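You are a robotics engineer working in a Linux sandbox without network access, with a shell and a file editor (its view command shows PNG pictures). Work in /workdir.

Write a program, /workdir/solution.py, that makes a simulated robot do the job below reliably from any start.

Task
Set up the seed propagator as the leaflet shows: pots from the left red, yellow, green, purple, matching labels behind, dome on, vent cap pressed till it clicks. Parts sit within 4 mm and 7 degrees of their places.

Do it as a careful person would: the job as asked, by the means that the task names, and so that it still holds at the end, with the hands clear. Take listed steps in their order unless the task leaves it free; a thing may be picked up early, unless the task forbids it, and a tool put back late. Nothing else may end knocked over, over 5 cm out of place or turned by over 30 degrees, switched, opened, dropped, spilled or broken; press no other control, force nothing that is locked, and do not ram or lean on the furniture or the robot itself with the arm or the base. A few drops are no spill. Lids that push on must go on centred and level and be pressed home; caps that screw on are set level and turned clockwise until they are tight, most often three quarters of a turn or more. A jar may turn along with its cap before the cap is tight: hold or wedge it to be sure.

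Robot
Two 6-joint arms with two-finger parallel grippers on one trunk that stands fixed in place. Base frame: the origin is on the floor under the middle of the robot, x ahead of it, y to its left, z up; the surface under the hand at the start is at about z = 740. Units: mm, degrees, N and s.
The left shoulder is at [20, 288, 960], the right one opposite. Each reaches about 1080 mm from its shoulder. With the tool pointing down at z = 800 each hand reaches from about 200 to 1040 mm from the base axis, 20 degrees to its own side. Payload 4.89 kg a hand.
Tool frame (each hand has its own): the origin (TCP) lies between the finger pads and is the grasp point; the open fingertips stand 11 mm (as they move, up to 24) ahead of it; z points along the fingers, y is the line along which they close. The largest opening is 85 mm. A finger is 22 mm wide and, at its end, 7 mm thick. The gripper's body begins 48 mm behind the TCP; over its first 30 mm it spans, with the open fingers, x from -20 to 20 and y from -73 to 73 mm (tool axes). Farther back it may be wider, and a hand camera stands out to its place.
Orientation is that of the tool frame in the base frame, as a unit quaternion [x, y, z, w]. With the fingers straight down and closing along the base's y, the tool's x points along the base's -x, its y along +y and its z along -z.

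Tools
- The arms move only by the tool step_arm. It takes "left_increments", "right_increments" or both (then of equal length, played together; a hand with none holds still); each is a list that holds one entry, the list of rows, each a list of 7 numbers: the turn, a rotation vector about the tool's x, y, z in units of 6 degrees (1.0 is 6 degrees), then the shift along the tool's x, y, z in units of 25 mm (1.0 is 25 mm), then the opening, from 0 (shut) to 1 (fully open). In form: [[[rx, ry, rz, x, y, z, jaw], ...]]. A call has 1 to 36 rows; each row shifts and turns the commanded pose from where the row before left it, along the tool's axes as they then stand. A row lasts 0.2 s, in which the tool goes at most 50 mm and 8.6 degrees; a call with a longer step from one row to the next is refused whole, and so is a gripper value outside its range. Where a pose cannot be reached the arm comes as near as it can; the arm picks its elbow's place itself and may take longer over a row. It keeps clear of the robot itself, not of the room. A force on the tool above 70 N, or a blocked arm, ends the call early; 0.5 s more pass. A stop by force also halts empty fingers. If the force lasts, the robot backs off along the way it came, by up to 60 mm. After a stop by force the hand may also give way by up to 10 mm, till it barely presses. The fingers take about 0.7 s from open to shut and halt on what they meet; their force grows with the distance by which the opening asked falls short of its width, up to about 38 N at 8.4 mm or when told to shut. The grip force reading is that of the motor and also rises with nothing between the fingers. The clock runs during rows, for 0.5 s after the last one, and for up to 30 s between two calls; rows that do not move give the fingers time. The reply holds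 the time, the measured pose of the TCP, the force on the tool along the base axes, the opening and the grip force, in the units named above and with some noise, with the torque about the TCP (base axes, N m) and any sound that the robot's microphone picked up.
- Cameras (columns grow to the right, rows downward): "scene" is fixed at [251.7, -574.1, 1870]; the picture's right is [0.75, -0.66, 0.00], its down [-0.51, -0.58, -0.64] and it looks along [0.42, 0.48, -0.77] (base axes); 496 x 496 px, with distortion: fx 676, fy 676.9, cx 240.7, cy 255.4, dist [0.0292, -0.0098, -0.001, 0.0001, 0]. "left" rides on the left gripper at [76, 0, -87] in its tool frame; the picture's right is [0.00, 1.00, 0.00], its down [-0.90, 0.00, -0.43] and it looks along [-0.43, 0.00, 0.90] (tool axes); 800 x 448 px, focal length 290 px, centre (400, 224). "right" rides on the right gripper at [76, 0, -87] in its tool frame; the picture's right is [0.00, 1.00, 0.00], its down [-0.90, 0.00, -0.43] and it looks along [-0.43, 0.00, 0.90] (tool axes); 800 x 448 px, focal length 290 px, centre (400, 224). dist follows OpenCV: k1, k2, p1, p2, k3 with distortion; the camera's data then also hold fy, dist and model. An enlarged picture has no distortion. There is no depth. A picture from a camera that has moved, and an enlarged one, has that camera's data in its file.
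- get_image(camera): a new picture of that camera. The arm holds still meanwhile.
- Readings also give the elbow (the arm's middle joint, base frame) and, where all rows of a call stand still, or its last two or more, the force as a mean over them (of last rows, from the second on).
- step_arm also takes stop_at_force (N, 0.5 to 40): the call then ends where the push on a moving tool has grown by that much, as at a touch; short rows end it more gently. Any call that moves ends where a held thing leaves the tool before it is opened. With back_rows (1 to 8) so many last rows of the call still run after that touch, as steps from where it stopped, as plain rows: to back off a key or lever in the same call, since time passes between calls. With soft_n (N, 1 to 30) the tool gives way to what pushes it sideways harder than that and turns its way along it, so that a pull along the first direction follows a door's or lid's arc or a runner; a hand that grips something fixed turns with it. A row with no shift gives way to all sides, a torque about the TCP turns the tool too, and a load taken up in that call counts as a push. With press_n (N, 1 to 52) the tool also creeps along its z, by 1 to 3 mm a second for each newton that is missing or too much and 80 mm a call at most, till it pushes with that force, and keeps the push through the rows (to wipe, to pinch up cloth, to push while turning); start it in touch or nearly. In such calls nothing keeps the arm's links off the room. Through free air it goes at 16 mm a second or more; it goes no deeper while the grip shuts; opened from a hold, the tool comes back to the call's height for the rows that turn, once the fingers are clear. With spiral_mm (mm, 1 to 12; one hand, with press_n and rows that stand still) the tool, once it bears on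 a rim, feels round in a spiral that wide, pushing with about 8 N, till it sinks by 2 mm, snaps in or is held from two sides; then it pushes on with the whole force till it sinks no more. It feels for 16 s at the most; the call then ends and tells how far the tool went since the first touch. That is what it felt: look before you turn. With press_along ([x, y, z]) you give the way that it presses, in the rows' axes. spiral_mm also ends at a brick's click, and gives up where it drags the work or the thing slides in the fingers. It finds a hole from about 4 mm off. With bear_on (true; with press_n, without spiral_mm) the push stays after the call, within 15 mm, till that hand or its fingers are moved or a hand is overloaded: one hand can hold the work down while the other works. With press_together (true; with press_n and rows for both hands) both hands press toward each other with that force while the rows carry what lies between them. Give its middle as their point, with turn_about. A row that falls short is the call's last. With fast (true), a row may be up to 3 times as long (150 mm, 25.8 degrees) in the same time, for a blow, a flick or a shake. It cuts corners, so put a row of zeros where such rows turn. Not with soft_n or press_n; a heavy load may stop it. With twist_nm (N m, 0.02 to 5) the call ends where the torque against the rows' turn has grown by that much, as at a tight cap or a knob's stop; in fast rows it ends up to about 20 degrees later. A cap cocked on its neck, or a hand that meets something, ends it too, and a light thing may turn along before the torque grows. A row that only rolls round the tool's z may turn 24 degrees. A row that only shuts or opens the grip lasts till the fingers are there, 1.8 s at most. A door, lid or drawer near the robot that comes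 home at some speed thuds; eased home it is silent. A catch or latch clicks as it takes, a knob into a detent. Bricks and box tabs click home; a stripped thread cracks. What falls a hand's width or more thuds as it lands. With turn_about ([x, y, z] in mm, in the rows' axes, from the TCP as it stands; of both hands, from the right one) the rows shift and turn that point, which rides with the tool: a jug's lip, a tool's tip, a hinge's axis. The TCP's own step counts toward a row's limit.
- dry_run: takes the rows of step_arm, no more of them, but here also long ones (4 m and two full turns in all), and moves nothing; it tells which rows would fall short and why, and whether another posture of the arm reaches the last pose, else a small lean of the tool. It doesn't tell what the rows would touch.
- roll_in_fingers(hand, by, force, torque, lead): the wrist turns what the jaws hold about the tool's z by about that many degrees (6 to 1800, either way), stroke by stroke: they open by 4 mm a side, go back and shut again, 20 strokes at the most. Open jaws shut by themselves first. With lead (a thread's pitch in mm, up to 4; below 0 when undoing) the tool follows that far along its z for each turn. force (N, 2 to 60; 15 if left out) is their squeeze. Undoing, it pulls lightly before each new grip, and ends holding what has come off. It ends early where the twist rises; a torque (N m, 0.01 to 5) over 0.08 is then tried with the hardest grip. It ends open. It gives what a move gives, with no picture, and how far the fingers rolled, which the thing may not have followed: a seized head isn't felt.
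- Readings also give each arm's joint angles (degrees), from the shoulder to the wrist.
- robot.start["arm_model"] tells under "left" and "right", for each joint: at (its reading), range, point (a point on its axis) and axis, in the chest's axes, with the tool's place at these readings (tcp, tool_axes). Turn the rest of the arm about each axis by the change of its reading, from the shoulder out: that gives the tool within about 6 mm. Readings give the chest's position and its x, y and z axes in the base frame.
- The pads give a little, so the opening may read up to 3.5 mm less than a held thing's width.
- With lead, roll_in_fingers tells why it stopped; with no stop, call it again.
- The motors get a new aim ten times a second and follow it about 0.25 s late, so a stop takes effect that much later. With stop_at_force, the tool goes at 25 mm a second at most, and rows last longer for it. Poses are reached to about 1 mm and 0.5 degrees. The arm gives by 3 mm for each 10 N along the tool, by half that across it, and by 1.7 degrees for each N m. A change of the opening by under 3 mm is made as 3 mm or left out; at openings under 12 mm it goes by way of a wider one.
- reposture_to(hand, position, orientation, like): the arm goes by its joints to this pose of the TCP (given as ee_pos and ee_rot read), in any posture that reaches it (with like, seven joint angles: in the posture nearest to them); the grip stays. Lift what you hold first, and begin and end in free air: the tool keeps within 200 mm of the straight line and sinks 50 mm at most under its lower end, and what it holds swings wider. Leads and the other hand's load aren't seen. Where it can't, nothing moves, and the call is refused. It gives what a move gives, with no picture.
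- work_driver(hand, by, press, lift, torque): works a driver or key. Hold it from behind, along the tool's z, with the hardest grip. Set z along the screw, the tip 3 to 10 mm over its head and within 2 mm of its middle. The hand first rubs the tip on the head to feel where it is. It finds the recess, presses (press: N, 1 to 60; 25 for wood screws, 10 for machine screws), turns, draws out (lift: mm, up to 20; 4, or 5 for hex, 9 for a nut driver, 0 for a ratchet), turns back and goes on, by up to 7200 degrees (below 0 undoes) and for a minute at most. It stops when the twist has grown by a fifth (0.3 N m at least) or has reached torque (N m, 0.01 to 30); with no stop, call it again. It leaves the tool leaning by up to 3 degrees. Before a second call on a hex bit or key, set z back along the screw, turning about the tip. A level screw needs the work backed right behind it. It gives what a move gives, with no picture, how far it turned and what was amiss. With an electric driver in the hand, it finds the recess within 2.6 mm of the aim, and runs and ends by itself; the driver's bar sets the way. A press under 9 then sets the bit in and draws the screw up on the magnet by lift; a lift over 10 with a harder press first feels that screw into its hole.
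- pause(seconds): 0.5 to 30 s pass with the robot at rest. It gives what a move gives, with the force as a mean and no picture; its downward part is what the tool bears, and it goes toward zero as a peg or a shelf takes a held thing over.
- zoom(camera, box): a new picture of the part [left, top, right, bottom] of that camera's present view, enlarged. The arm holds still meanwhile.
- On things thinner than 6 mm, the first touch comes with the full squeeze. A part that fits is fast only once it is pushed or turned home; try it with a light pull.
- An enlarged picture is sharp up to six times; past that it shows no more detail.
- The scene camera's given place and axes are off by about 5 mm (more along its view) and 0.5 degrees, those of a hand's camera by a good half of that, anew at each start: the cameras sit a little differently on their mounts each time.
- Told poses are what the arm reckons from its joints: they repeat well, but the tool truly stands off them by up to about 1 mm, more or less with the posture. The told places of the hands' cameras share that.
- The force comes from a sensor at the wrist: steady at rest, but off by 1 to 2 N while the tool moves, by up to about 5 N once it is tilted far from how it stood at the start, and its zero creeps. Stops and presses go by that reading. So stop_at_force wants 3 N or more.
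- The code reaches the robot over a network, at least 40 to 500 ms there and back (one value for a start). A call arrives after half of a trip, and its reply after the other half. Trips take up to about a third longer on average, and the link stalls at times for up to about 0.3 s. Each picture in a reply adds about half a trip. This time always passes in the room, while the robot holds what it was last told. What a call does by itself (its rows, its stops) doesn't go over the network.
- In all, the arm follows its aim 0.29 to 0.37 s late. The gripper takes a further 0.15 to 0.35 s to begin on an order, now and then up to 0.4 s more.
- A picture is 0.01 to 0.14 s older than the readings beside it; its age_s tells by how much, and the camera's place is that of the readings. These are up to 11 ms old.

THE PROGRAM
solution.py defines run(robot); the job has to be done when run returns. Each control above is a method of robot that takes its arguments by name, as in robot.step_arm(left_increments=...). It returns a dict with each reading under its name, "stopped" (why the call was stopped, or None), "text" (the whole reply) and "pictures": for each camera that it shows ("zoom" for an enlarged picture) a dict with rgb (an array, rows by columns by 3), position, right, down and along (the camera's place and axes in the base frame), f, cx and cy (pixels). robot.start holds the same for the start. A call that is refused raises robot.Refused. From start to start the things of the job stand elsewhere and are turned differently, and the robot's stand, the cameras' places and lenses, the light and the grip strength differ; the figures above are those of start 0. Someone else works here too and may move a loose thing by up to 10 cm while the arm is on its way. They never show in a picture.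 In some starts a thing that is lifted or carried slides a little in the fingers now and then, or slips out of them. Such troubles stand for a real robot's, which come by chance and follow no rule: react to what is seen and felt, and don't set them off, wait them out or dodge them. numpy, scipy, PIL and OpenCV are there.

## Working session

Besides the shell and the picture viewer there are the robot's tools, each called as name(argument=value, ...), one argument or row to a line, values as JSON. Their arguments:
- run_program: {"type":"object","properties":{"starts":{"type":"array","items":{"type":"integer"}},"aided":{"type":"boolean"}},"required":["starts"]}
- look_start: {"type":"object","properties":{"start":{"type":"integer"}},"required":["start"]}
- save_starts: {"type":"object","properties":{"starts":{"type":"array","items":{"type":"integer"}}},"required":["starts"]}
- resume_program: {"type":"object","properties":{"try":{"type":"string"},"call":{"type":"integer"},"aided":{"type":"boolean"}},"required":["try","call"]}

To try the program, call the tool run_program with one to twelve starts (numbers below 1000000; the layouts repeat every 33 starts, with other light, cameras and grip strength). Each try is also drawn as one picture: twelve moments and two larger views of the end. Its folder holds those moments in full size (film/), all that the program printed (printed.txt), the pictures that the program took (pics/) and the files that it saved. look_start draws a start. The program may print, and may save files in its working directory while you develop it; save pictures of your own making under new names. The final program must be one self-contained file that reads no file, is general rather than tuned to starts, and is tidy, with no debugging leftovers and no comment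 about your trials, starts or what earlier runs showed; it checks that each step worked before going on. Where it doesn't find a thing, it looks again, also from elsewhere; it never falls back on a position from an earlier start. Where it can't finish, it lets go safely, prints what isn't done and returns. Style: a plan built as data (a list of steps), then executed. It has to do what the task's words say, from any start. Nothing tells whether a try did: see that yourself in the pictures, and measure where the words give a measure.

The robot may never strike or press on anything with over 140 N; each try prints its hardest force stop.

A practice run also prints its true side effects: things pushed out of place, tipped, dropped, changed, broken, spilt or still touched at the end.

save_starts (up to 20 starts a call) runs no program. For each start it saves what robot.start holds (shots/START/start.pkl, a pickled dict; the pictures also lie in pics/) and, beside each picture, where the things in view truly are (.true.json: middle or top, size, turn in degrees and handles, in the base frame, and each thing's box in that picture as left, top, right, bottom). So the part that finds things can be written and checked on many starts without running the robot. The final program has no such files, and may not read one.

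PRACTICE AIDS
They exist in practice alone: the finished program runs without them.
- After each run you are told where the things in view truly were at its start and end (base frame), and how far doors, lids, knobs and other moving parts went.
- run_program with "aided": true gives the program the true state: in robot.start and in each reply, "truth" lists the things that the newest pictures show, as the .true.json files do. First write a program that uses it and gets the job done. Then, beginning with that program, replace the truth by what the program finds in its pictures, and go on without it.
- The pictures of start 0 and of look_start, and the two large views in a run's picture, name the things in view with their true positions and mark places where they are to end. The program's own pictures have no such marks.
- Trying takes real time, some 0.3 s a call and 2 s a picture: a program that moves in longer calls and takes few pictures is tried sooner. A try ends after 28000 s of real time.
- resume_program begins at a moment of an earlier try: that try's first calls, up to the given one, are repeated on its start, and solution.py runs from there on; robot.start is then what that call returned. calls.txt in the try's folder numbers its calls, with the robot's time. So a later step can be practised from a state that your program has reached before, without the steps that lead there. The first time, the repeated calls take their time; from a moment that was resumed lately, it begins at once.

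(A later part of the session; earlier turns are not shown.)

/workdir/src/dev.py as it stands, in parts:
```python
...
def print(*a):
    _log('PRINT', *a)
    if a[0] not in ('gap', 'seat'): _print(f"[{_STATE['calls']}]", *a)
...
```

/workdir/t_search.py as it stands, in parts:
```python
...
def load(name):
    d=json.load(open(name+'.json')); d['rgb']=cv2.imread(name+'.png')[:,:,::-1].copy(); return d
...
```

```bash
cd /workdir && cat src/p5_bench.py
```

```text
# ---------------------------------------------------------------- the bench

# Spots of the table that are looked at in turn: the side, x, y and the camera's distance.
TOUR = (("left", 820, 420, 420), ("left", 820, 130, 420), ("right", 790, -140, 400),
        ("right", 920, -140, 300), ("left", 820, 600, 420), ("right", 900, 30, 300),
        ("right", 880, -300, 330), ("left", 620, 380, 420), ("left", 620, 100, 380),
        ("right", 620, -160, 380), ("left", 930, 200, 300), ("right", 720, -400, 380))
# The hand's yaw and lean, and how far it stands to the side.
CALIBRATION_VIEWS = ((0, 0, 90), (0, 0, -90), (70, 0, 0), (140, -15, 0), (0, 25, 0), (-70, 0, 0), (-140, -15, 0))
BOARD = 12.0    # the thickness of the boards on which the parts are laid out


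def around(point, radius):
    return point + circle(radius, 0, 12)[:, :3]


def extent(part, margin):
    """Points that span a part and a margin round it."""
    corners = carry(part.pose, part.shape.edges[:, :3])
    return np.vstack([corners + sign * margin * axis for axis in np.eye(3) for sign in (-1, 1)])


class Bench:
    """The two arms, and what is known about the parts."""

    def __init__(self, robot):
        self.arms = {side: Arm(robot, side) for side in ("left", "right")}
        self.refusal = robot.Refused
        self.parts = parts_list()
        self.trough = self.parts["trough"]
        self.stands = []     # the holders that have been emptied
        self.route = None    # how the part that is in hand is being moved

    def known(self):
        return [part for part in self.parts.values() if part.pose is not None]

    def solids(self, *besides):
        return self.stands + [solid for part in self.known() if part not in besides and not part.is_astray
                              for solid in part.placed_solids()]

    def nearest_arm(self, part):
        return min(self.arms.values(), key=lambda arm: norm(arm.shoulder - part.middle))

    # ------------------------------------------------------------ getting about

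    def room(self, arm, poses, opening=None):
        """How far the hand and its load keep from all other parts at these poses."""
        points = hand_surface(round(arm.opening if opening is None else opening))
        if arm.load is not None:
            load = [solid.surface(8) for solid in arm.load.shape.solids]
            points = np.vstack([points, carry(arm.hold, np.vstack(load))])
        return clearance(np.vstack([carry(pose, points) for pose in poses]), self.solids(arm.load))

    def travel(self, arm, goal, opening=None):
        """Goes up, across and down to a pose, with the other arm out of the way."""
        for other in self.arms.values():
            if other is not arm:
                self.park(other)
        self._cross(arm, goal, opening)

    def _cross(self, arm, goal, opening):
        shares = np.linspace(0, 1, int(norm(goal[:2, 3] - arm.pose[:2, 3]) / 15) + 8)
        lowest = min(arm.pose[2, 3], goal[2, 3])
        for level in np.arange(lowest, lowest + 300, 8):
            ends = [raised(pose, max(level - pose[2, 3], 0)) for pose in (arm.pose, goal)]
            if self.room(arm, arm.between(*ends, shares), opening) > (12 if arm.load else 20):
                break
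        if ends[0][2, 3] > arm.pose[2, 3]:
            arm.move(ends[0], pace=20)
        if opening is not None:
            arm.jaws = opening
        arm.move(*([ends[1], goal] if ends[1][2, 3] > goal[2, 3] else [goal]), pace=30 if arm.load else 45)

    def park(self, arm):
        rest = pointing((450, 350 * arm.sign, 1000))
        if norm(arm.pose[:3, 3] - rest[:3, 3]) > 30:
            self._cross(arm, rest, FULL_OPENING)

    def look_at(self, arm, target, distance, radius, points=None):
        """Takes a picture of a spot from a distance, leaning the hand if it has to."""
        poses = (viewpoint(target, nearer * distance, yaw * arm.sign, lean, 26 if arm.load else 10)
                 for nearer in (1, 0.85, 0.7) for lean in (0, 8, 16, 24) for yaw in (0, 30, 60, -30))
        goal = next(filter(arm.reaches, poses), None)
        if goal is None:
            raise Trouble(f"the {arm.side} camera can't get a view of {target.round()}")
        self.travel(arm, goal, None if arm.load else FULL_OPENING)
        return arm.look(around(target, radius) if points is None else points)

    # ------------------------------------------------------------ finding things

    def put_at(self, part, pose):
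        """Notes where a part is; whatever sits in the trough goes along with the trough."""
        if part.shape.symmetry == 180 and slant(pose) < 30:
            facing = -90 if part.pose is None else heading(part.pose)
            pose = pose @ frame(yaw=180 * (abs(wrap(heading(pose) - facing)) > 90))
        if part is self.trough and part.pose is not None:
            shift = pose @ inv(part.pose)
            for member in self.known():
                if member.is_seated:
                    member.pose = shift @ member.pose
        part.pose, part.is_astray = pose, False

    def spot(self, arm, view, part):
        """Searches a picture for a part, on the table or on a board."""
        if part is self.trough:
            others, levels = self.solids(*(m for m in self.known() if m.is_seated)), (TABLE,)
        else:
            others, levels = self.solids(part), (TABLE + BOARD, TABLE)[:1 + arm.is_calibrated]
        rise = 1.0 if arm.is_calibrated else 6.0
        sightings = [search(view, part, frame((0, 0, level)), others, rise) for level in levels]
        sighting = sightings[-1] if sightings[-1].rank > 1.4 * sightings[0].rank else sightings[0]
        is_found = (sighting.is_sure and sighting.share > 0.7
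                    and clearance(carry(sighting.pose, part.shape.edges[:, :3]), others) > -8
                    and all(norm(other.middle - replace(part, pose=sighting.pose).middle) > 15
                            for other in self.known() if other is not part and other.shape is part.shape))
        if is_found:
            self.put_at(part, sighting.pose)
        return is_found

    def find(self, parts, arms, enough=None):
        """Looks the table over until the parts, or enough of them, are found."""
        missing = list(parts)
        for side, x, y, distance in TOUR:
            arm = self.arms[side]
            if arm in arms and missing and not (enough and enough(missing)):
                view = self.look_at(arm, np.array([x, y, TABLE + 30]), distance, 0.45 * distance)
                missing = [part for part in missing if not self.spot(arm, view, part)]
        return missing

    def confirm(self, view, part, shift=4.0):
        """Measures a part anew, close to where it was last seen."""
        sighting = track(view, part, resting(part, shift, min(shift, 2), 2), self.solids(part))
        if sighting.is_sure:
            self.put_at(part, sighting.pose)
        return sighting.is_sure

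    def find_again(self, arm, part):
        """Looks for a part that isn't where it was: round its last place first, then all over."""
        for distance in (380, 260):
            view = self.look_at(arm, np.r_[part.middle[:2], TABLE + 30], distance, 0.5 * distance)
            if self.spot(arm, view, part):
                return
        if self.find([part], [arm] if arm.load else self.arms.values()):
            raise Trouble(f"the {part.name} is nowhere to be seen")

    def measure_trough(self, arm):
        """Measures the trough from where all of it shows."""
        view = self.look_at(arm, carry(self.trough.pose, (0, 0, TROUGH.height)), 260, 0, extent(self.trough, 20))
        if not self.spot(arm, view, self.trough):
            self.find_again(arm, self.trough)

    def follow_trough(self, view):
        """Checks that the trough is still there, and measures it anew by all that sits in it."""
        members = [part for part in self.known() if part.is_seated]
        edges = np.vstack([carry_edges(inv(self.trough.pose) @ m.pose, m.shape.edges) for m in members])
        group = Part("propagator", replace(TROUGH, edges=edges, solids=[], skin=None), pose=self.trough.pose)
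        sighting = track(view, group, resting(group, 2, 1, 0.5, 0.1), self.solids())
        if sighting.is_sure and len(members) > 1:
            self.put_at(self.trough, sighting.pose)
        return sighting.is_sure

    def follow_load(self, arm, view):
        """Measures how the load sits in the fingers, where it may have slid."""
        part = replace(arm.load, pose=arm.pose @ arm.usual_hold)
        pivot = arm.pose @ frame((0, 0, fingertip(arm.opening) - 8))
        spin = 0.5 if part.shape.symmetry == 360 else 1.0
        still, slid = (track(view, part, Freedom(pivot, np.array(spread)), self.solids(arm.load))
                       for spread in ((0.7, 0.5, 0.7, 0.5, 1, spin), (4, 0.5, 4, 1, 7, spin)))
        sighting = slid if slid.rank > 1.15 * still.rank else still
        if sighting.is_sure:
            arm.load.pose, arm.hold = sighting.pose, inv(arm.pose) @ sighting.pose
            if sighting is slid:
                arm.usual_hold = arm.hold
        return sighting.is_sure
```

```bash
cd /workdir && cat src/p6_steps.py src/p7_plan.py src/dev.py
```

```text
# ---------------------------------------------------------------- the steps

def calibrate(bench, side):
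    """Learns how a hand's camera sits, by looking at the plate or the pots from all round."""
    arm = bench.arms[side]
    wanted = [part for part in bench.parts.values() if part.shape in (PLATE, POT)]
    plate = bench.parts["plate"]
    missing = bench.find(wanted, [arm], lambda missing: plate not in missing or len(missing) < 3)
    marks = [plate] if plate not in missing else [part for part in wanted if part not in missing]
    if not marks:
        raise Trouble(f"the {side} camera shows neither the plate nor a pot")
    centre = np.mean([part.middle for part in marks], axis=0)
    views = []
    for yaw, lean, aside in CALIBRATION_VIEWS:
        pose = viewpoint(centre, 270, yaw, lean) @ frame((0, aside, 0))
        if arm.reaches(pose):
            bench.travel(arm, pose, FULL_OPENING)
            views.append(arm.look(np.vstack([extent(part, 15) for part in marks])))
    for shift in (6.0, 1.0):
        sights = []
        for view, part in ((view, part) for view in views for part in marks):
            view.camera, others = view.told @ arm.mount, bench.solids(part)
            sighting = track(view, part, resting(part, shift, shift, shift / 5, shift / 8), others)
            if sighting.is_sure:
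                sights.append((view, part, in_view(view, part, sighting.pose, others)[0], sighting.pose))
        if len({view for view, *_ in sights}) < 3:
            raise Trouble(f"too few views bear out the {side} camera's place")
        mount, poses, misfit = fit_mount(sights, marks)
        arm.mount = mount
        for part, pose in poses.items():
            part.pose = pose
    if misfit > 1.0:
        arm.mount = np.eye(4)
        raise Trouble(f"the views of the {side} camera disagree")
    arm.is_calibrated = True


def survey(bench):
    """Finds every part that isn't known yet, the large ones first."""
    unknown = [part for part in bench.parts.values() if part.pose is None]
    missing = bench.find(sorted(unknown, key=lambda part: -part.shape.radius), bench.arms.values())
    if missing:
        raise Trouble("not found: " + ", ".join(part.name for part in missing))


@dataclass
class Route:
    """Which arm takes a part, how it grasps it, and how the part is turned on its seat."""
    arm: Arm
    grasp: np.ndarray
    turn: float


def grasp_pose(grip, yaw, lean):
    """The tool's pose in a part's frame, with the pads as far down the part as they may go."""
    sine = np.sin(np.radians(lean))
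    aside = np.clip(0.5 * (grip.high - grip.low) * sine, -8, 8)
    crossing = (0, 0, grip.low + (11 - abs(aside)) * abs(sine))
    return pointing(crossing, yaw, lean) @ frame((-aside, 0, -fingertip(grip.width)))


def plan_route(bench, part):
    """Picks the grasp that is in reach at both ends, leans least and leaves the fingers most room."""
    shape, solids = part.shape, bench.solids(part)
    top = max(carry(m.pose, (0, 0, m.shape.height))[2] for m in bench.known() if m.is_seated)
    level = max(top, part.pose[2, 3] + 55) + 20

    def cost(arm, pose, grasp, play):
        tool = pose @ grasp
        if not (arm.reaches(tool) and arm.reaches(raised(tool, level - pose[2, 3]))):
            return np.inf
        room = clearance(carry(tool, hand_surface(shape.grip.width + play)), solids)
        return 4 * max(5 - room, 0) + 100 * (room < 0.5) + abs(arm.posture(tool)[1]) / 30

    options = []
    yaws = (-90, 90) if shape.symmetry else range(-180, 180, 10)
    for arm in bench.arms.values():
        for lean in range(0, 41, 5):
            grasps = {yaw: grasp_pose(shape.grip, yaw, lean) for yaw in yaws}
            picks = {yaw: cost(arm, part.pose, grasps[yaw], PICK_PLAY) for yaw in yaws}
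            puts = {yaw: cost(arm, part.place, grasps[yaw], PUT_PLAY) for yaw in yaws}
            options += [(picks[a] + puts[b] + lean / 2, Route(arm, grasps[a], b - a))
                        for a in yaws for b in yaws if a == b or shape not in (PLATE, LABEL)]
    total, route = min(options, key=lambda option: option[0])
    if total > 200:
        raise Trouble(f"neither hand can take the {part.name} to its place")
    return route


def offset(part, pose):
    """How far the part's middle is from where it would be at that pose, and by what angle."""
    shift = norm(part.middle - carry(pose, (0, 0, part.shape.height / 2)))
    turn = wrap(heading(inv(pose) @ part.pose), part.shape.symmetry) if part.shape.symmetry else 0
    return shift, np.hypot(turn, slant(part.pose, pose))


def pick(bench, part):
    """Takes the part and lifts it off."""
    grip = part.shape.grip
    for _ in range(5):
        route = plan_route(bench, part)
        arm, expected = route.arm, part.pose
        bench.travel(arm, raised(part.pose @ route.grasp, part.shape.height - grip.low + 22), grip.width + PICK_PLAY)
        view = arm.look(extent(part, 25))
        if not (bench.confirm(view, part) or bench.spot(arm, view, part)):
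            bench.find_again(arm, part)
        elif max(offset(part, expected)) < 5:
            break
    else:
        raise Trouble(f"the {part.name} doesn't stay put")
    arm.move(raised(part.pose @ route.grasp, part.shape.height - grip.low + 8))
    if arm.feel(part.pose @ route.grasp, pace=3):
        raise Trouble(f"the fingers met something on the way down to the {part.name}")
    expected = part.pose
    if not bench.confirm(arm.look(extent(part, 10)), part, 1.5) or offset(part, expected)[0] > 4:
        raise Trouble(f"the {part.name} isn't between the fingers")
    arm.take(part)
    if part.shape.stand is not None and abs(part.pose[2, 3] - TABLE - BOARD) < 5:
        bench.stands.append((part.pose, part.shape.stand))
    bench.route, part.is_seated = route, False
    arm.move(raised(arm.pose, 18), pace=8)


def put(bench, part, route):
    """Lines the held part up over its seat by sight, sets it down by touch and lets go."""
    arm, shape = route.arm, part.shape

    def over_seat(height):
        return raised(part.place @ frame(yaw=route.turn), height) @ inv(arm.hold)

    def misalignment():
        edges = carry(arm.hold, shape.edges[:, :3])
        return norm((carry(arm.pose, edges) - carry(over_seat(shape.entry + 6), edges))[:, :2], axis=1).max()

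    bench.travel(arm, over_seat(shape.entry + 25))
    for count in range(8):
        if not bench.follow_load(arm, arm.look(extent(part, 10))):
            raise Trouble(f"the {part.name} doesn't show in the fingers")
        view = arm.look(np.vstack([extent(part, 10), around(part.place[:3, 3], 75)]))
        if not bench.follow_trough(view):
            bench.find_again(arm, bench.trough)
            bench.travel(arm, over_seat(shape.entry + 25))
            continue
        if part.parent is not bench.trough:
            bench.confirm(view, part.parent, 0.7)
        if count > 0 and misalignment() < 1.0 + 0.15 * count:
            break
        arm.move(over_seat(shape.entry + 6), pace=10)
    else:
        raise Trouble(f"the {part.name} can't be lined up")
    arm.feel(over_seat(shape.entry + 1), over_seat(-4))
    if part.pose[2, 3] - part.place[2, 3] > 2.5:
        print("gap first", part.name, round(part.pose[2, 3] - part.place[2, 3], 1))
        arm.feel(over_seat(-4), force=13, pace=1)
    gap = part.pose[2, 3] - part.place[2, 3]
    print("gap", part.name, round(gap, 1))
    if gap > 4:
        raise Trouble(f"the {part.name} stuck {gap:.0f} mm above its seat")
    arm.release(shape.grip.width + PUT_PLAY)
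    arm.move(raised(arm.pose, shape.height - shape.grip.low + 25), pace=10)


def check_seated(bench, arm, part):
    view = arm.look(np.vstack([extent(part, 10), around(part.place[:3, 3], 75)]))
    bench.follow_trough(view)
    sighting = track(view, part, resting(part, 1.5, 3, 1.5, 2 if part.shape.radius < 50 else 0.7), bench.solids(part))
    if not sighting.is_sure:
        raise Trouble(f"the {part.name} doesn't show in its place")
    part.pose = sighting.pose
    shift, angle = offset(part, part.place)
    print("seat", part.name, (inv(part.parent.pose) @ part.pose)[:3, 3].round(1), round(angle, 1))
    if shift > 8 or angle > 6:
        raise Trouble(f"the {part.name} sits {shift:.0f} mm and {angle:.0f} degrees off its place")
    part.is_seated = True


def seat(bench, name):
    part = bench.parts[name]
    if bench.route is None or bench.route.arm.load is not part:
        if part.is_astray:
            bench.find_again(bench.nearest_arm(part), part)
        bench.route = None
        pick(bench, part)
    if part.parent is bench.trough:
        bench.measure_trough(bench.route.arm)
    put(bench, part, bench.route)
    check_seated(bench, bench.route.arm, part)


def press_home(bench, name):
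    """Presses on the middle of a part with shut fingers until it clicks."""
    part = bench.parts[name]

    def over_top(arm, lean, height):
        top = carry(part.pose, (0, 0, part.shape.height + height))
        yaw = np.degrees(np.arctan2(*(top - arm.shoulder)[1::-1]))
        return pointing(top, yaw, lean) @ frame((0, 0, -fingertip(0)))

    arm, lean = next((arm, lean) for lean in range(0, 41, 3) for arm in bench.arms.values()
                     if arm.reaches(over_top(arm, lean, 30)))
    bench.travel(arm, over_top(arm, lean, 30), 0.0)
    bench.confirm(arm.look(extent(part, 25)), part)
    arm.move(over_top(arm, lean, 8))
    arm.feel(over_top(arm, lean, -3), force=4, pace=1)
    for force in (20, 32, 45):
        if arm.press(force):
            break
    arm.move(raised(arm.pose, 45), pace=10)
    check_seated(bench, arm, part)


def back_off(bench):
    """Frees the hands from whatever they touch, and keeps what they hold."""
    for arm in bench.arms.values():
        if arm.load is None and arm.jaws < arm.opening + PUT_PLAY < FULL_OPENING:
            arm.set_jaws(arm.opening + PUT_PLAY)
        if bench.room(arm, [arm.pose]) < 15:
            arm.move(raised(arm.pose, 20 if arm.load else 40), pace=8)


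def clear_hands(bench):
    for arm in bench.arms.values():
        bench.park(arm)


PICK_PLAY, PUT_PLAY = 12, 6    # how much wider than a part the jaws open to take it and to leave it


# ---------------------------------------------------------------- the plan

PLAN = [
    ("calibrate the left camera", calibrate, "left"),
    ("calibrate the right camera", calibrate, "right"),
    ("find all parts", survey),
    ("set the plate into the trough", seat, "plate"),
    *((f"set the {colour} pot in", seat, f"{colour} pot") for colour in ROW),
    *((f"stick the {colour} label in", seat, f"{colour} label") for colour in ROW),
    ("put the dome on", seat, "dome"),
    ("set the vent cap on", seat, "cap"),
    ("press the vent cap home", press_home, "cap"),
    ("take the hands away", clear_hands),
]


ATTEMPTS = 2


def carry_out(bench, title, action, *arguments):
    """Tries a step until it has worked; tells whether it has."""
    for attempt in range(ATTEMPTS):
        try:
            if attempt:
                back_off(bench)
            action(bench, *arguments)
            return True
        except (Trouble, bench.refusal) as trouble:
            print(f"Trying to {title}: {trouble}.")
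    return False


def run(robot):
    bench = Bench(robot)
    for index, step in enumerate(PLAN):
        if not carry_out(bench, *step):
            print("Not done:", "; ".join(title for title, *_ in PLAN[index:]))
            return


# ======== development wrapper (not part of the final program)
import json as _json, pickle as _pickle, time as _time, os as _os, traceback as _tb
_LOG = []; _FITS = []
_STATE = dict(truth={}, n=0, calls=0)
_NAMES = {"trough": "stoneware trough", "plate": "pot plate", "dome": "clear dome", "cap": "vent cap", "propagator": "stoneware trough",
          "red label": "tomato label", "yellow label": "pepper label", "green label": "basil label", "purple label": "eggplant label",
          **{f"{c} pot": f"{c} seedling pot" for c in ROW}}
def _log(*a):
    _LOG.append(f"[{_STATE['calls']}] " + " ".join(str(x) for x in a))
_TRUE = {}
def _note_truth(ts):
    for t in ts:
        if 'centre' not in t: continue
        o = _TRUE.get(t['name']); _TRUE[t['name']] = t
        held = [_NAMES[a.load.name] for a in _STATE['arms'] if a.load is not None]
        if t['name'] in held: _TRUE.pop(t['name'])
        elif o and norm(np.subtract(o['centre'], t['centre'])) > 4:
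            _log('MOVED', t['name'], o['centre'], t['centre'], 'yaw', o.get('yaw'), t.get('yaw'), 'tilt', t.get('tilt'))
_STATE['arms'] = []
_ai = Arm.__init__
def _ainit(s, *a):
    _ai(s, *a); _STATE['arms'].append(s)
Arm.__init__ = _ainit
class _Spy:
    def __init__(s, robot):
        s._r = robot; s.start = robot.start; s.Refused = robot.Refused; s.rec = [("start", None, robot.start)]
    def __getattr__(s, name):
        def call(**kw):
            _STATE['calls'] += 1
            r = getattr(s._r, name)(**kw)
            if 'truth' in r:
                _STATE['truth'] = {t['name']: t for t in r['truth']}
                _note_truth(r['truth'])
            q = {k: v for k, v in r.items() if k not in ('pictures',)}
            q['pictures'] = {c: {**p, 'rgb': cv2.imencode('.png', p['rgb'])[1]} for c, p in r.get('pictures', {}).items()}
            s.rec.append((name, kw, q))
            if name == 'step_arm':
                h = 'left' if 'left_increments' in kw else 'right'
                o = {k: v for k, v in kw.items() if 'incr' not in k}
                extra = [l for l in r['text'].split('\n') if not l.startswith(('left_', 'right_', 'clock', 'chest', 'stopped', 'left joints', 'right joints'))]
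                _log('  step', h, len(kw[h + '_increments'][0]), o or '', r[h + '_ee_pos'], 'F', r[h + '_wrist_force'], 'w', r[h + '_width'], 't', r['clock'], (r['stopped'] or '').replace('the force on the tool changed by as much as was asked; the commanded pose now lies on the row', 'TOUCH').split('TOUCH')[0] + ('TOUCH' if 'as was asked' in (r['stopped'] or '') else ''), extra or '')
            return r
        return call
def _err(part, pose):
    t = _STATE['truth'].get(_NAMES.get(part.name))
    if not t or 'centre' not in t: return ''
    e = carry(pose, (0, 0, part.shape.height / 2)) - t['centre']
    dy = wrap(heading(pose) - t['yaw'], part.shape.symmetry) if part.shape.symmetry else 0
    return f"ERR {e.round(1)} {dy:.1f} tilt {slant(pose):.1f}/{t.get('tilt')}"
_depth = [0]
def _wrapfit(f, kind):
    def g(view, part, arg, others, *more):
        _depth[0] += 1
        try: s = f(view, part, arg, others, *more)
        finally: _depth[0] -= 1
        if _depth[0] == 0:
            _log(kind, part.name + ('[cal]' if kind == 'track' and view._call != _STATE['calls'] or _STATE.get('cal') == _STATE['calls'] else ''), 'OK' if s.is_sure else 'no', f"h{s.share:.2f} s{s.support:.2f} c{s.colour:.2f} m{s.merit:.2f}", s.pose[:3, 3].round(1), f"{heading(s.pose):.1f} t{slant(s.pose):.1f}", _err(part, s.pose))
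            _FITS.append(dict(call=view._call, kind=kind, name=part.name, held=part.is_held, pose=part.pose, arg=(arg.pivot, arg.spread) if kind == 'track' else arg, more=more,
                              others=[(p, tuple(vars(o).values())) for p, o in others], blinds=[(p, tuple(vars(o).values())) for p, o in view.blinds],
                              mount=inv(view.told) @ view.camera, got=s.pose, sure=s.is_sure, truth=_STATE['truth'].get(_NAMES.get(part.name)),
                              edges=part.shape.edges if part.name == 'propagator' else None))
            if s.share and (kind == 'track' or s.is_sure):
                if not hasattr(view, '_im'):
                    view._im = np.ascontiguousarray(view._rgb[:, :, ::-1])
                e, _ = in_view(view, part, s.pose, others)
                for u in view.project(carry(s.pose, e[:, :3])):
                    cv2.circle(view._im, tuple((u * 16).astype(int).tolist()), 14, (255, 0, 255) if s.is_sure else (0, 0, 255), -1, cv2.LINE_AA, 4)
                cv2.imwrite(f"ov{view._call:03d}.jpg", view._im)
        return s
    return g
track = _wrapfit(track, 'track'); search = _wrapfit(search, 'search')
_vi = View.__init__
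def _vinit(s, picture, mount, blinds):
    _vi(s, picture, mount, blinds); s._rgb = np.array(picture['rgb']); s._call = _STATE['calls']
    cv2.imwrite(f"ov{s._call:03d}.jpg", s._rgb[:, :, ::-1])
View.__init__ = _vinit
_fm = fit_mount
def fit_mount(sights, parts):
    m, p, e = _fm(sights, parts); _STATE['cal'] = _STATE['calls']
    _log('mount', m[:3, 3].round(2), turn_between(np.eye(4), m).round(2), 'misfit', round(e, 2), len(sights), [(q.name, _err(q, v)) for q, v in p.items()])
    return m, p, e
_pr = plan_route
def plan_route(bench, part):
    r = _pr(bench, part); t = part.pose @ r.grasp
    _log('route', part.name, r.arm.side, 'lean', round(180 - slant(t)), 'yaw', round(heading(t @ DOWN)), 'turn', r.turn)
    return r
_print = print
def print(*a):
    _log('PRINT', *a)
    if a[0] not in ('gap', 'seat'): _print(f"[{_STATE['calls']}]", *a)
_run = run
def run(robot):
    spy = _Spy(robot); t0 = _time.process_time()
    try:
        _run(spy)
    except Exception:
        _print(_tb.format_exc()[-900:])
    finally:
        _print('calls', _STATE['calls'], 'cpu', round(_time.process_time() - t0))
        open('log.txt', 'w').write('\n'.join(_LOG) + '\n')
        _pickle.dump((spy.rec, _FITS), open('rec.pkl', 'wb'))
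```

```bash
cd /workdir && ls runs && ls runs/015* | head -30 && ls start0/pics && cat harness.py stats.py ed.py lg.sh
```

```text
003_start31
004_start31
005_start0
005_start14
005_start15
005_start17
005_start2
005_start22
005_start23
005_start25
005_start31
005_start7
006_start22
007_start31
008_start31
009_start31
010_start31
011_start31
012_start32
013_start31
014_start31
014_start32
015_start0
015_start14
015_start16
015_start2
015_start23
015_start7
016_start31
runs/015_start0:
calls.txt
film
film.png
log.txt
ov003.jpg
ov005.jpg
ov007.jpg
ov009.jpg
ov011.jpg
ov013.jpg
ov015.jpg
ov017.jpg
ov020.jpg
ov022.jpg
ov024.jpg
ov026.jpg
ov028.jpg
ov030.jpg
ov032.jpg
ov034.jpg
ov037.jpg
ov039.jpg
ov042.jpg
ov045.jpg
ov048.jpg
ov053.jpg
ov055.jpg
ov056.jpg
ov058.jpg
000_left.json
000_left.png
000_right.json
000_right.png
000_scene.json
000_scene.png
import sys,glob,time,pickle,numpy as np,cv2
exec(''.join(open(f).read() for f in sorted(glob.glob('/workdir/src/p[1-7]_*.py'))))
def fits(run):
    rec,F=pickle.load(open(f'/workdir/runs/{run}/rec.pkl','rb')); P=parts_list(); cache={}
    for f in F:
        def view(f=f):
            if cache.get('c')!=f['call']:
                d=dict(rec[f['call']][2]['pictures']['zoom']); d['rgb']=cv2.imdecode(d['rgb'],1)
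                cache['v']=View(d,f['mount'],[(p,Solid(*o)) for p,o in f['blinds']]); cache['c']=f['call']; cache['v'].rgb=d['rgb']
            cache['v'].camera=cache['v'].told@f['mount']
            return cache['v']
        part=Part('propagator',replace(TROUGH,edges=f['edges'],solids=[],skin=None)) if f['name']=='propagator' else P[f['name']]
        yield f,view,replace(part,pose=f['pose'],is_held=f.get('held',False)),[(p,Solid(*o)) for p,o in f['others']]
def overlay(v,part,pose,others,col=(255,0,255),im=None):
    im=np.ascontiguousarray(v.rgb[:,:,::-1]) if im is None else im
    for u in v.project(carry(pose,in_view(v,part,pose,others)[0][:,:3])): cv2.circle(im,tuple((u*16).astype(int).tolist()),14,col,-1,cv2.LINE_AA,4)
    return im
import sys,re,glob,collections,numpy as np
R=collections.defaultdict(list)
for f in sum((glob.glob(f'/workdir/runs/{p}*/log.txt') for p in sys.argv[2:]),[]):
    seen={}
    for l in open(f):
        m=re.match(r'\[(\d+)\] (search|track) (.*?)(\[cal\])? (OK|no) h([\d.]+) s([\d.]+) c([\d.]+) m(-?[\d.]+) .*ERR \[(.*?)\] (\S+)',l)
        if not m or m[2]!=sys.argv[1]: continue
        h,s,c,me=map(float,m.group(6,7,8,9)); e=np.array(m[10].split(),float); err=np.linalg.norm(e)
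        if h<(.7 if sys.argv[1]=='search' else .01): continue
        R[m[3],'T' if err<5 else 'F' if err>25 else 'near'].append((s,c,me,f.split('/')[3][:3]+f.split('start')[1].split('/')[0].rjust(3,'_')+':'+m[1],round(err)))
for k in sorted(R):
    v=R[k]; v.sort(key=lambda r:r[0]*r[1]*r[2],reverse=k[1]!='T')
    print(k,len(v),' '.join(f"{s:.2f}/{c:.2f}/{m:.2f}@{w}"+(f"e{e}" if k[1]=='near' else '') for s,c,m,w,e in v[:3]))
def sub(f, *pairs):
    p='/workdir/src/'+f; s=open(p).read()
    for a,b in zip(pairs[::2],pairs[1::2]):
        assert s.count(a)==1,(f,s.count(a),a)
        s=s.replace(a,b)
    open(p,'w').write(s)
def between(f,a,b,new):
    p='/workdir/src/'+f; s=open(p).read()
    i=s.index(a); j=s.index(b,i) if b else len(s)
    open(p,'w').write(s[:i]+new+s[j:])
#!/bin/bash
# lg.sh run from to [nosteps]
awk -v a=$2 -v b=$3 '{n=substr($1,2,length($1)-2)+0; if(n>=a&&n<=b)print}' /workdir/runs/$1/log.txt | { if [ -n "$4" ]; then grep -v "  step"; else cat; fi; } | uniq | grep -v "track.*\[cal\]" | sed 's/  */ /g' | cut -c1-190
```

View /workdir/start0/pics/000_scene.png

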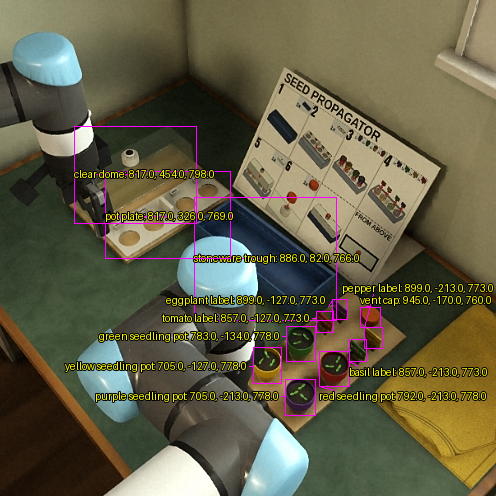

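```bash
cd /workdir && grep -n "left the tool\|slipped" runs/0*/log.txt | cut -c1-330; echo; grep -c "" runs/015_start16/log.txt; ./lg.sh 015_start16 205 260 | head -40
```

```text
runs/009_start31/log.txt:266:[121]   step right 5  [706.6, -163.1, 858.2] F [-0.4, 0.4, 0.0] w 42.9 t 273.9 stopped in row 5 (right hand): the held thing left the tool; the commanded pose is now the measured one 
runs/009_start31/log.txt:267:[121] PRINT Not done: set the purple pot in the purple pot slipped out of the fingers
runs/015_start16/log.txt:432:[252]   step right 6  [938.0, -68.9, 852.0] F [-1.1, 0.5, -0.8] w 28.7 t 487.7 stopped in row 6 (right hand): the held thing left the tool; the commanded pose is now the measured one 
runs/015_start16/log.txt:433:[252] PRINT Trying to set the vent cap on: the cap slipped out of the fingers.

466
[205] track purple label OK h1.00 s1.00 c1.00 m0.77 [895. -24.6 751.9] -91.1 t0.1 ERR [ 0. -0.6 0.4] -0.1 tilt 0.1/0
[206] step right 1 [893.4, -24.8, 797.0] F [-0.8, 0.2, 0.0] w 38.1 t 406.9 
[207] step right 6 [892.8, -24.4, 815.1] F [-1.0, 0.3, -0.5] w 38.1 t 408.9 
[208] step right 1 [892.7, -24.6, 830.0] F [-1.0, 0.3, -0.4] w 38.1 t 410.0 
[209] step right 8 [830.1, 80.1, 863.0] F [-0.3, -0.2, -0.6] w 38.1 t 412.4 
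[210] track purple label OK h0.83 s0.87 c1.00 m0.72 [831.3 79.3 818. ] -90.1 t0.7 ERR [-0.5 -0.5 -0.5] -0.1 tilt 0.7/1
[210] track purple label OK h0.83 s0.92 c1.00 m0.73 [831.7 79.4 817.5] -90.3 t1.0 ERR [ 0. -0.4 -1. ] -0.3 tilt 1.0/1
[211] track propagator OK h0.24 s0.82 c1.00 m0.77 [802.7 189.6 739.8] -90.0 t0.1 ERR [ 0.8 -0.3 -0.2] 0.0 tilt 0.1/0
[211] track plate OK h0.22 s0.91 c1.00 m0.83 [802.8 190.1 777.6] -90.1 t0.2 ERR [-0.2 -0.9 -0.4] -0.1 tilt 0.2/0
[212] step right 5 [831.9, 79.9, 844.8] F [-1.0, 0.6, 0.1] w 38.1 t 415.5 
[213] track purple label OK h0.83 s0.86 c1.00 m0.72 [834.1 79.5 800. ] -90.2 t0.5 ERR [-0.1 -0.5 -0.5] -0.2 tilt 0.5/1
[213] track purple label OK h0.83 s0.87 c1.00 m0.72 [834.1 79.5 800. ] -90.5 t0.5 ERR [-0. -0.4 -0.5] -0.5 tilt 0.5/1
[214] track propagator OK h0.25 s0.92 c1.00 m0.78 [802.9 189.6 740. ] -90.0 t0.1 ERR [ 1. -0.4 -0. ] 0.0 tilt 0.1/0
[214] track plate OK h0.21 s1.00 c1.00 m0.84 [803. 190. 777.7] -90.1 t0.3 ERR [-0. -0.9 -0.3] -0.1 tilt 0.3/0
[215] step right 14 {'stop_at_force': 6.0} [832.0, 79.2, 824.1] F [-0.7, 0.3, 0.8] w 38.1 t 420.8 stopped in row 14 (right hand): TOUCH 
[215] PRINT gap purple label 0.1
[216] step right 1 [831.9, 79.2, 824.0] F [-0.6, 0.3, -0.2] w 44.1 t 422.2 
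[217] step right 8 [832.3, 79.4, 870.7] F [-0.8, 0.5, -0.4] w 44.1 t 424.6 
[218] track propagator OK h0.26 s0.82 c1.00 m0.77 [802.6 189.5 739.7] -90.0 t0.1 ERR [ 0.7 -0.5 -0.3] 0.0 tilt 0.1/0
[218] track purple label OK h1.00 s0.86 c1.00 m0.74 [833.7 78.6 778.8] -90.0 t0.6 ERR [-0.1 -0.4 0.3] -0.0 tilt 0.6/0
[218] PRINT seat purple label [111.3 31.1 0.9] 0.8
[218] route dome left lean 6 yaw 64 turn 0
[219] step right 17 [448.6, -348.9, 999.5] F [-0.7, 0.8, -0.7] w 85.0 t 429.9 
[220] step left 14 [833.2, 625.9, 887.5] F [-0.5, -0.2, 0.0] w 50.0 t 433.6 
[221] track dome OK h1.00 s0.88 c1.00 m0.72 [833.7 616. 751. ] -25.0 t5.8 ERR [-1.2 -0.3 -0.7] -0.0 tilt 5.8/6
[222] step left 1 [834.5, 625.2, 874.2] F [0.7, 0.1, -0.2] w 50.0 t 435.0 
[223] step left 11 {'stop_at_force': 6.0} [833.7, 625.8, 842.5] F [-0.1, 0.0, -0.4] w 50.0 t 438.0 
[224] track dome OK h0.96 s0.91 c1.00 m0.68 [834. 615.8 750.3] -25.0 t6.0 ERR [-0.9 -0.3 -1.5] -0.0 tilt 6.0/6
[225] step left 1 [833.7, 625.8, 842.6] F [1.0, -0.2, 0.2] w 38.1 t 439.8 
[226] step left 6 [833.7, 625.8, 860.0] F [0.0, 0.5, -2.0] w 38.1 t 441.8 
[227] step left 7 [834.2, 625.9, 931.5] F [0.0, -0.1, -1.6] w 38.1 t 445.3 
[228] step left 19 [802.3, 189.9, 910.2] F [0.1, 0.2, -1.4] w 38.1 t 450.1 
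[229] track dome OK h0.93 s0.74 c1.00 m0.60 [801.5 190.4 817. ] -89.9 t0.3 ERR [-1.5 -0.3 -1.5] 0.1 tilt 0.3/0
[229] track dome OK h0.92 s0.77 c1.00 m0.62 [801.5 190.7 817.3] -89.9 t0.2 ERR [-1.7 -0.2 -1.2] 0.1 tilt 0.2/0
[230] track propagator OK h0.48 s0.74 c1.00 m0.53 [801. 190.4 739.2] -89.9 t0.1 ERR [-1. 0.4 -0.8] 0.1 tilt 0.1/0
[230] track plate OK h0.35 s0.68 c1.00 m0.54 [801. 190.6 777.1] -89.8 t0.3 ERR [-1.9 0.6 -0.9] 0.2 tilt 0.3/0
[231] step left 5 [802.8, 190.0, 891.0] F [-0.2, 0.1, -1.4] w 38.1 t 453.3 
[232] track dome OK h0.89 s0.86 c1.00 m0.69 [801.1 191. 797.9] -89.9 t0.3 ERR [-1.7 -0.2 -0.6] 0.1 tilt 0.3/0
[232] track dome OK h0.90 s0.86 c1.00 m0.67 [801.1 191.6 798. ] -89.8 t0.6 ERR [-1.8 0.1 -0.5] 0.2 tilt 0.6/0
[233] track propagator OK h0.56 s0.68 c1.00 m0.50 [800.7 190.1 739.3] -89.8 t0.1 ERR [-1.3 0.1 -0.7] 0.2 tilt 0.1/0
```

```bash
cd /workdir && ls shots | head -50 | tr '\n' ' '; ls shots/0 shots/0/pics; python3 -c "
import json,glob
f=glob.glob('shots/0/pics/*scene.true.json')[0]
d=json.load(open(f))
for t in (d if isinstance(d,list) else d.get('things',d)): print(json.dumps(t)[:260])
"
```

```text
0 1 10 11 12 13 14 15 16 17 18 19 2 20 21 22 23 24 25 26 27 28 29 3 30 31 32 4 5 6 7 8 9 shots/0:
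pics
start.pkl

shots/0/pics:
000_left.json
000_left.png
000_left.true.json
000_right.json
000_right.png
000_right.true.json
000_scene.json
000_scene.png
000_scene.true.json
{"name": "stoneware trough", "centre": [886.0, 82.0, 766.0], "size": [304.0, 114.0, 52.0], "yaw": -87.0, "tilt": 0, "foot_top_z": [740.0, 792.0], "box": [194, 197, 336, 320]}
{"name": "pot plate", "centre": [817.0, 326.0, 769.0], "size": [290.0, 100.0, 34.0], "yaw": 0.0, "tilt": 0, "foot_top_z": [752.0, 786.0], "box": [105, 171, 230, 258]}
{"name": "clear dome", "centre": [817.0, 454.0, 798.0], "size": [289.0, 99.0, 93.0], "yaw": 0.0, "tilt": 0, "foot_top_z": [752.0, 845.0], "box": [74, 126, 196, 223]}
{"name": "red seedling pot", "centre": [792.0, -213.0, 778.0], "size": [52.0, 52.0, 53.0], "yaw": -90.0, "tilt": 0, "foot_top_z": [752.0, 805.0], "box": [319, 351, 349, 386]}
{"name": "tomato label", "centre": [857.0, -127.0, 773.0], "size": [38.0, 3.0, 43.0], "yaw": -90.0, "tilt": 0, "foot_top_z": [752.0, 795.0], "box": [316, 311, 333, 332]}
{"name": "yellow seedling pot", "centre": [705.0, -127.0, 778.0], "size": [52.0, 52.0, 53.0], "yaw": -90.0, "tilt": 0, "foot_top_z": [752.0, 805.0], "box": [253, 347, 281, 383]}
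{"name": "pepper label", "centre": [899.0, -213.0, 773.0], "size": [38.0, 3.0, 43.0], "yaw": -90.0, "tilt": 0, "foot_top_z": [752.0, 795.0], "box": [364, 327, 382, 348]}
{"name": "green seedling pot", "centre": [783.0, -134.0, 778.0], "size": [52.0, 52.0, 53.0], "yaw": 88.0, "tilt": 0, "foot_top_z": [752.0, 805.0], "box": [286, 326, 315, 361]}
{"name": "basil label", "centre": [857.0, -213.0, 773.0], "size": [38.0, 3.0, 43.0], "yaw": -90.0, "tilt": 0, "foot_top_z": [752.0, 795.0], "box": [349, 339, 366, 361]}
{"name": "purple seedling pot", "centre": [705.0, -213.0, 778.0], "size": [52.0, 52.0, 53.0], "yaw": -90.0, "tilt": 0, "foot_top_z": [752.0, 805.0], "box": [285, 379, 315, 415]}
{"name": "eggplant label", "centre": [899.0, -127.0, 773.0], "size": [38.0, 3.0, 43.0], "yaw": -90.0, "tilt": 0, "foot_top_z": [752.0, 795.0], "box": [332, 299, 347, 319]}
{"name": "vent cap", "centre": [945.0, -170.0, 760.0], "size": [38.0, 38.0, 16.0], "yaw": -90.0, "tilt": 0, "foot_top_z": [752.0, 768.0], "box": [360, 307, 380, 327]}
```

```bash
cd /workdir && python3 stats.py search 014 015; echo; python3 stats.py track 014 015 | grep -v "^('.*', 'F')" | cut -c1-170
```

```text
('cap', 'F') 14 0.55/0.51/0.36@015__7:37 0.31/0.56/0.23@015__2:29 0.34/0.55/0.21@015__2:29
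('cap', 'T') 8 0.89/0.42/0.48@014_32:39 0.64/0.83/0.58@015_16:255 0.92/0.68/0.75@015__2:31
('cap', 'near') 8 0.94/0.72/0.79@015__0:39e15 0.84/0.84/0.71@015_16:39e14 0.89/0.74/0.74@014_31:33e16
('dome', 'F') 5 0.44/1.00/0.37@015_16:39 0.39/1.00/0.39@015__2:29 0.37/1.00/0.36@015__2:31
('dome', 'T') 9 0.80/1.00/0.62@014_32:37 0.82/1.00/0.61@014_31:31 0.86/1.00/0.60@015__7:37
('dome', 'near') 7 0.84/1.00/0.69@015_16:47e6 0.79/1.00/0.72@015_23:37e6 0.75/1.00/0.60@015_14:31e6
('green label', 'F') 3 0.43/0.70/0.34@015_23:39 0.38/0.43/0.15@015__7:37 0.31/0.41/0.14@015__7:37
('green label', 'T') 6 0.85/0.68/0.49@015__2:31 0.69/0.85/0.50@015_16:39 0.86/0.72/0.63@014_31:33
('green label', 'near') 9 0.91/0.96/0.66@015__7:42e14 0.91/0.85/0.64@015_23:42e13 0.81/0.84/0.59@014_32:39e14
('green pot', 'F') 1 0.23/0.27/0.08@015__7:3
('green pot', 'T') 4 0.70/0.92/0.79@015__0:20 0.79/0.84/0.77@015_23:20 0.78/0.92/0.75@015__7:20
('green pot', 'near') 4 0.88/1.00/0.72@015_14:14e5 0.87/0.87/0.83@014_32:20e5 0.86/1.00/0.73@015__2:12e7
('plate', 'F') 8 0.43/1.00/0.29@014_32:20 0.37/1.00/0.32@015_14:14 0.35/1.00/0.32@015__7:20
('plate', 'T') 6 0.94/1.00/0.78@015__2:3 0.98/1.00/0.78@015_16:3 0.96/1.00/0.81@015__7:3
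('plate', 'near') 2 0.98/1.00/0.83@014_32:3e8 0.97/1.00/0.81@014_31:3e8
('purple label', 'T') 8 0.88/0.55/0.53@014_31:33 0.78/0.84/0.53@015_23:39 0.80/0.78/0.66@015__0:39
('purple label', 'near') 8 0.88/0.93/0.62@015_14:33e15 0.82/0.81/0.66@014_32:39e13 0.77/0.79/0.68@015__0:39e14
('purple pot', 'T') 6 0.75/0.97/0.79@015__0:20 0.80/0.97/0.79@015_23:20 0.81/0.96/0.79@015_14:14
('purple pot', 'near') 2 0.77/0.95/0.81@014_31:14e6 0.65/0.99/0.77@015__2:12e8
('red label', 'F') 2 0.41/0.28/0.07@015_14:31 0.51/0.25/0.06@015_14:31
('red label', 'T') 8 0.78/0.93/0.57@015_14:33 0.78/0.90/0.65@015__2:31 0.81/0.91/0.62@015_23:39
('red label', 'near') 8 0.88/0.89/0.65@015__0:39e15 0.88/0.95/0.60@015__7:39e17 0.83/0.88/0.66@014_32:39e14
('red pot', 'T') 6 0.65/1.00/0.72@015_16:20 0.73/1.00/0.69@015_14:14 0.78/1.00/0.71@015_23:20
('red pot', 'near') 2 0.76/0.97/0.76@014_31:14e6 0.60/0.99/0.77@015__2:12e8
('trough', 'F') 1 0.41/0.40/0.16@015_16:37
('trough', 'T') 16 0.91/0.84/0.75@015_16:57 1.00/0.72/0.81@014_31:35 0.98/0.81/0.76@015__7:39
('trough', 'near') 1 0.58/0.65/0.54@015__7:53e7
('yellow label', 'F') 34 0.80/0.60/0.44@015__7:189 0.85/0.46/0.41@015__7:200 0.75/0.44/0.45@015__7:200
('yellow label', 'T') 6 0.84/0.86/0.55@014_32:39 0.85/0.82/0.60@015_16:39 0.78/0.88/0.65@015_23:39
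('yellow label', 'near') 8 0.90/0.91/0.66@014_32:39e16 0.80/0.88/0.68@015_23:39e16 0.81/0.89/0.63@014_31:33e17
('yellow pot', 'F') 2 0.27/0.49/0.12@015__7:3 0.20/0.16/0.03@014_31:3
('yellow pot', 'T') 6 0.86/0.85/0.83@014_32:20 0.87/0.97/0.78@015_14:14 0.95/0.94/0.82@015__0:20
('yellow pot', 'near') 2 0.90/0.95/0.81@014_31:14e5 0.87/1.00/0.79@015__2:12e8

('cap', 'T') 58 0.61/0.70/0.55@015_16:271 0.95/0.65/0.71@015_23:267 0.94/0.76/0.67@015_23:262
('cap', 'near') 6 0.69/0.87/0.52@015_16:260e11 0.71/0.81/0.51@015_16:257e10 0.70/0.81/0.48@015_16:268e9
('dome', 'T') 81 0.86/1.00/0.48@015__2:247 0.74/1.00/0.60@015_16:229 0.78/1.00/0.61@015_14:253
('green label', 'T') 54 0.77/0.92/0.67@015__2:189 0.79/0.95/0.68@014_32:188 0.75/0.98/0.70@015_16:199
('green label', 'near') 1 0.87/0.98/0.69@014_32:188e6
('green pot', 'T') 150 0.99/0.56/0.52@015__0:34 0.99/0.60/0.51@015__0:34 1.00/0.57/0.55@014_32:34
('green pot', 'near') 18 1.00/1.00/0.85@014_32:34e6 0.99/1.00/0.84@014_32:34e5 0.99/1.00/0.82@014_31:28e7
('plate', 'T') 305 0.54/1.00/0.43@015_16:233 0.64/1.00/0.38@015_23:252 0.63/1.00/0.42@015_23:255
('plate', 'near') 12 1.00/1.00/0.85@014_32:17e7 0.98/1.00/0.85@014_32:17e8 0.99/1.00/0.82@014_31:11e8
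('propagator', 'T') 283 0.64/1.00/0.47@014_32:285 0.67/1.00/0.48@015_16:239 0.66/1.00/0.50@015_23:252
('purple label', 'T') 59 0.85/0.70/0.68@015__0:205 0.83/0.70/0.71@015__0:205 0.75/1.00/0.60@014_31:198
('purple pot', 'T') 158 0.99/0.29/0.26@015__0:34 0.99/0.32/0.28@015__0:34 0.98/0.38/0.34@014_31:28
('purple pot', 'near') 20 1.00/0.99/0.85@014_32:34e6 1.00/0.99/0.83@014_31:28e6 0.98/0.98/0.83@014_32:34e5
('red label', 'T') 57 0.71/0.99/0.70@015__7:177 0.74/1.00/0.72@015_23:174 0.73/1.00/0.74@014_31:143
('red label', 'near') 1 0.83/1.00/0.77@014_32:154e6
('red pot', 'T') 151 0.96/0.83/0.64@015__7:90 0.96/0.83/0.65@015__7:90 0.93/0.92/0.62@015__0:76
('red pot', 'near') 19 1.00/0.99/0.84@014_32:34e5 1.00/1.00/0.83@014_31:28e5 1.00/1.00/0.83@014_32:34e5
('yellow label', 'T') 51 0.73/0.50/0.55@014_31:154 0.88/0.50/0.60@014_32:165 0.80/1.00/0.59@015_14:165
('yellow pot', 'T') 151 1.00/0.60/0.73@015__7:104 1.00/0.65/0.69@014_32:84 1.00/0.65/0.71@014_31:75
('yellow pot', 'near') 19 0.98/1.00/0.83@014_32:34e5 0.99/1.00/0.82@014_31:28e7 0.98/0.98/0.84@014_32:34e5
```

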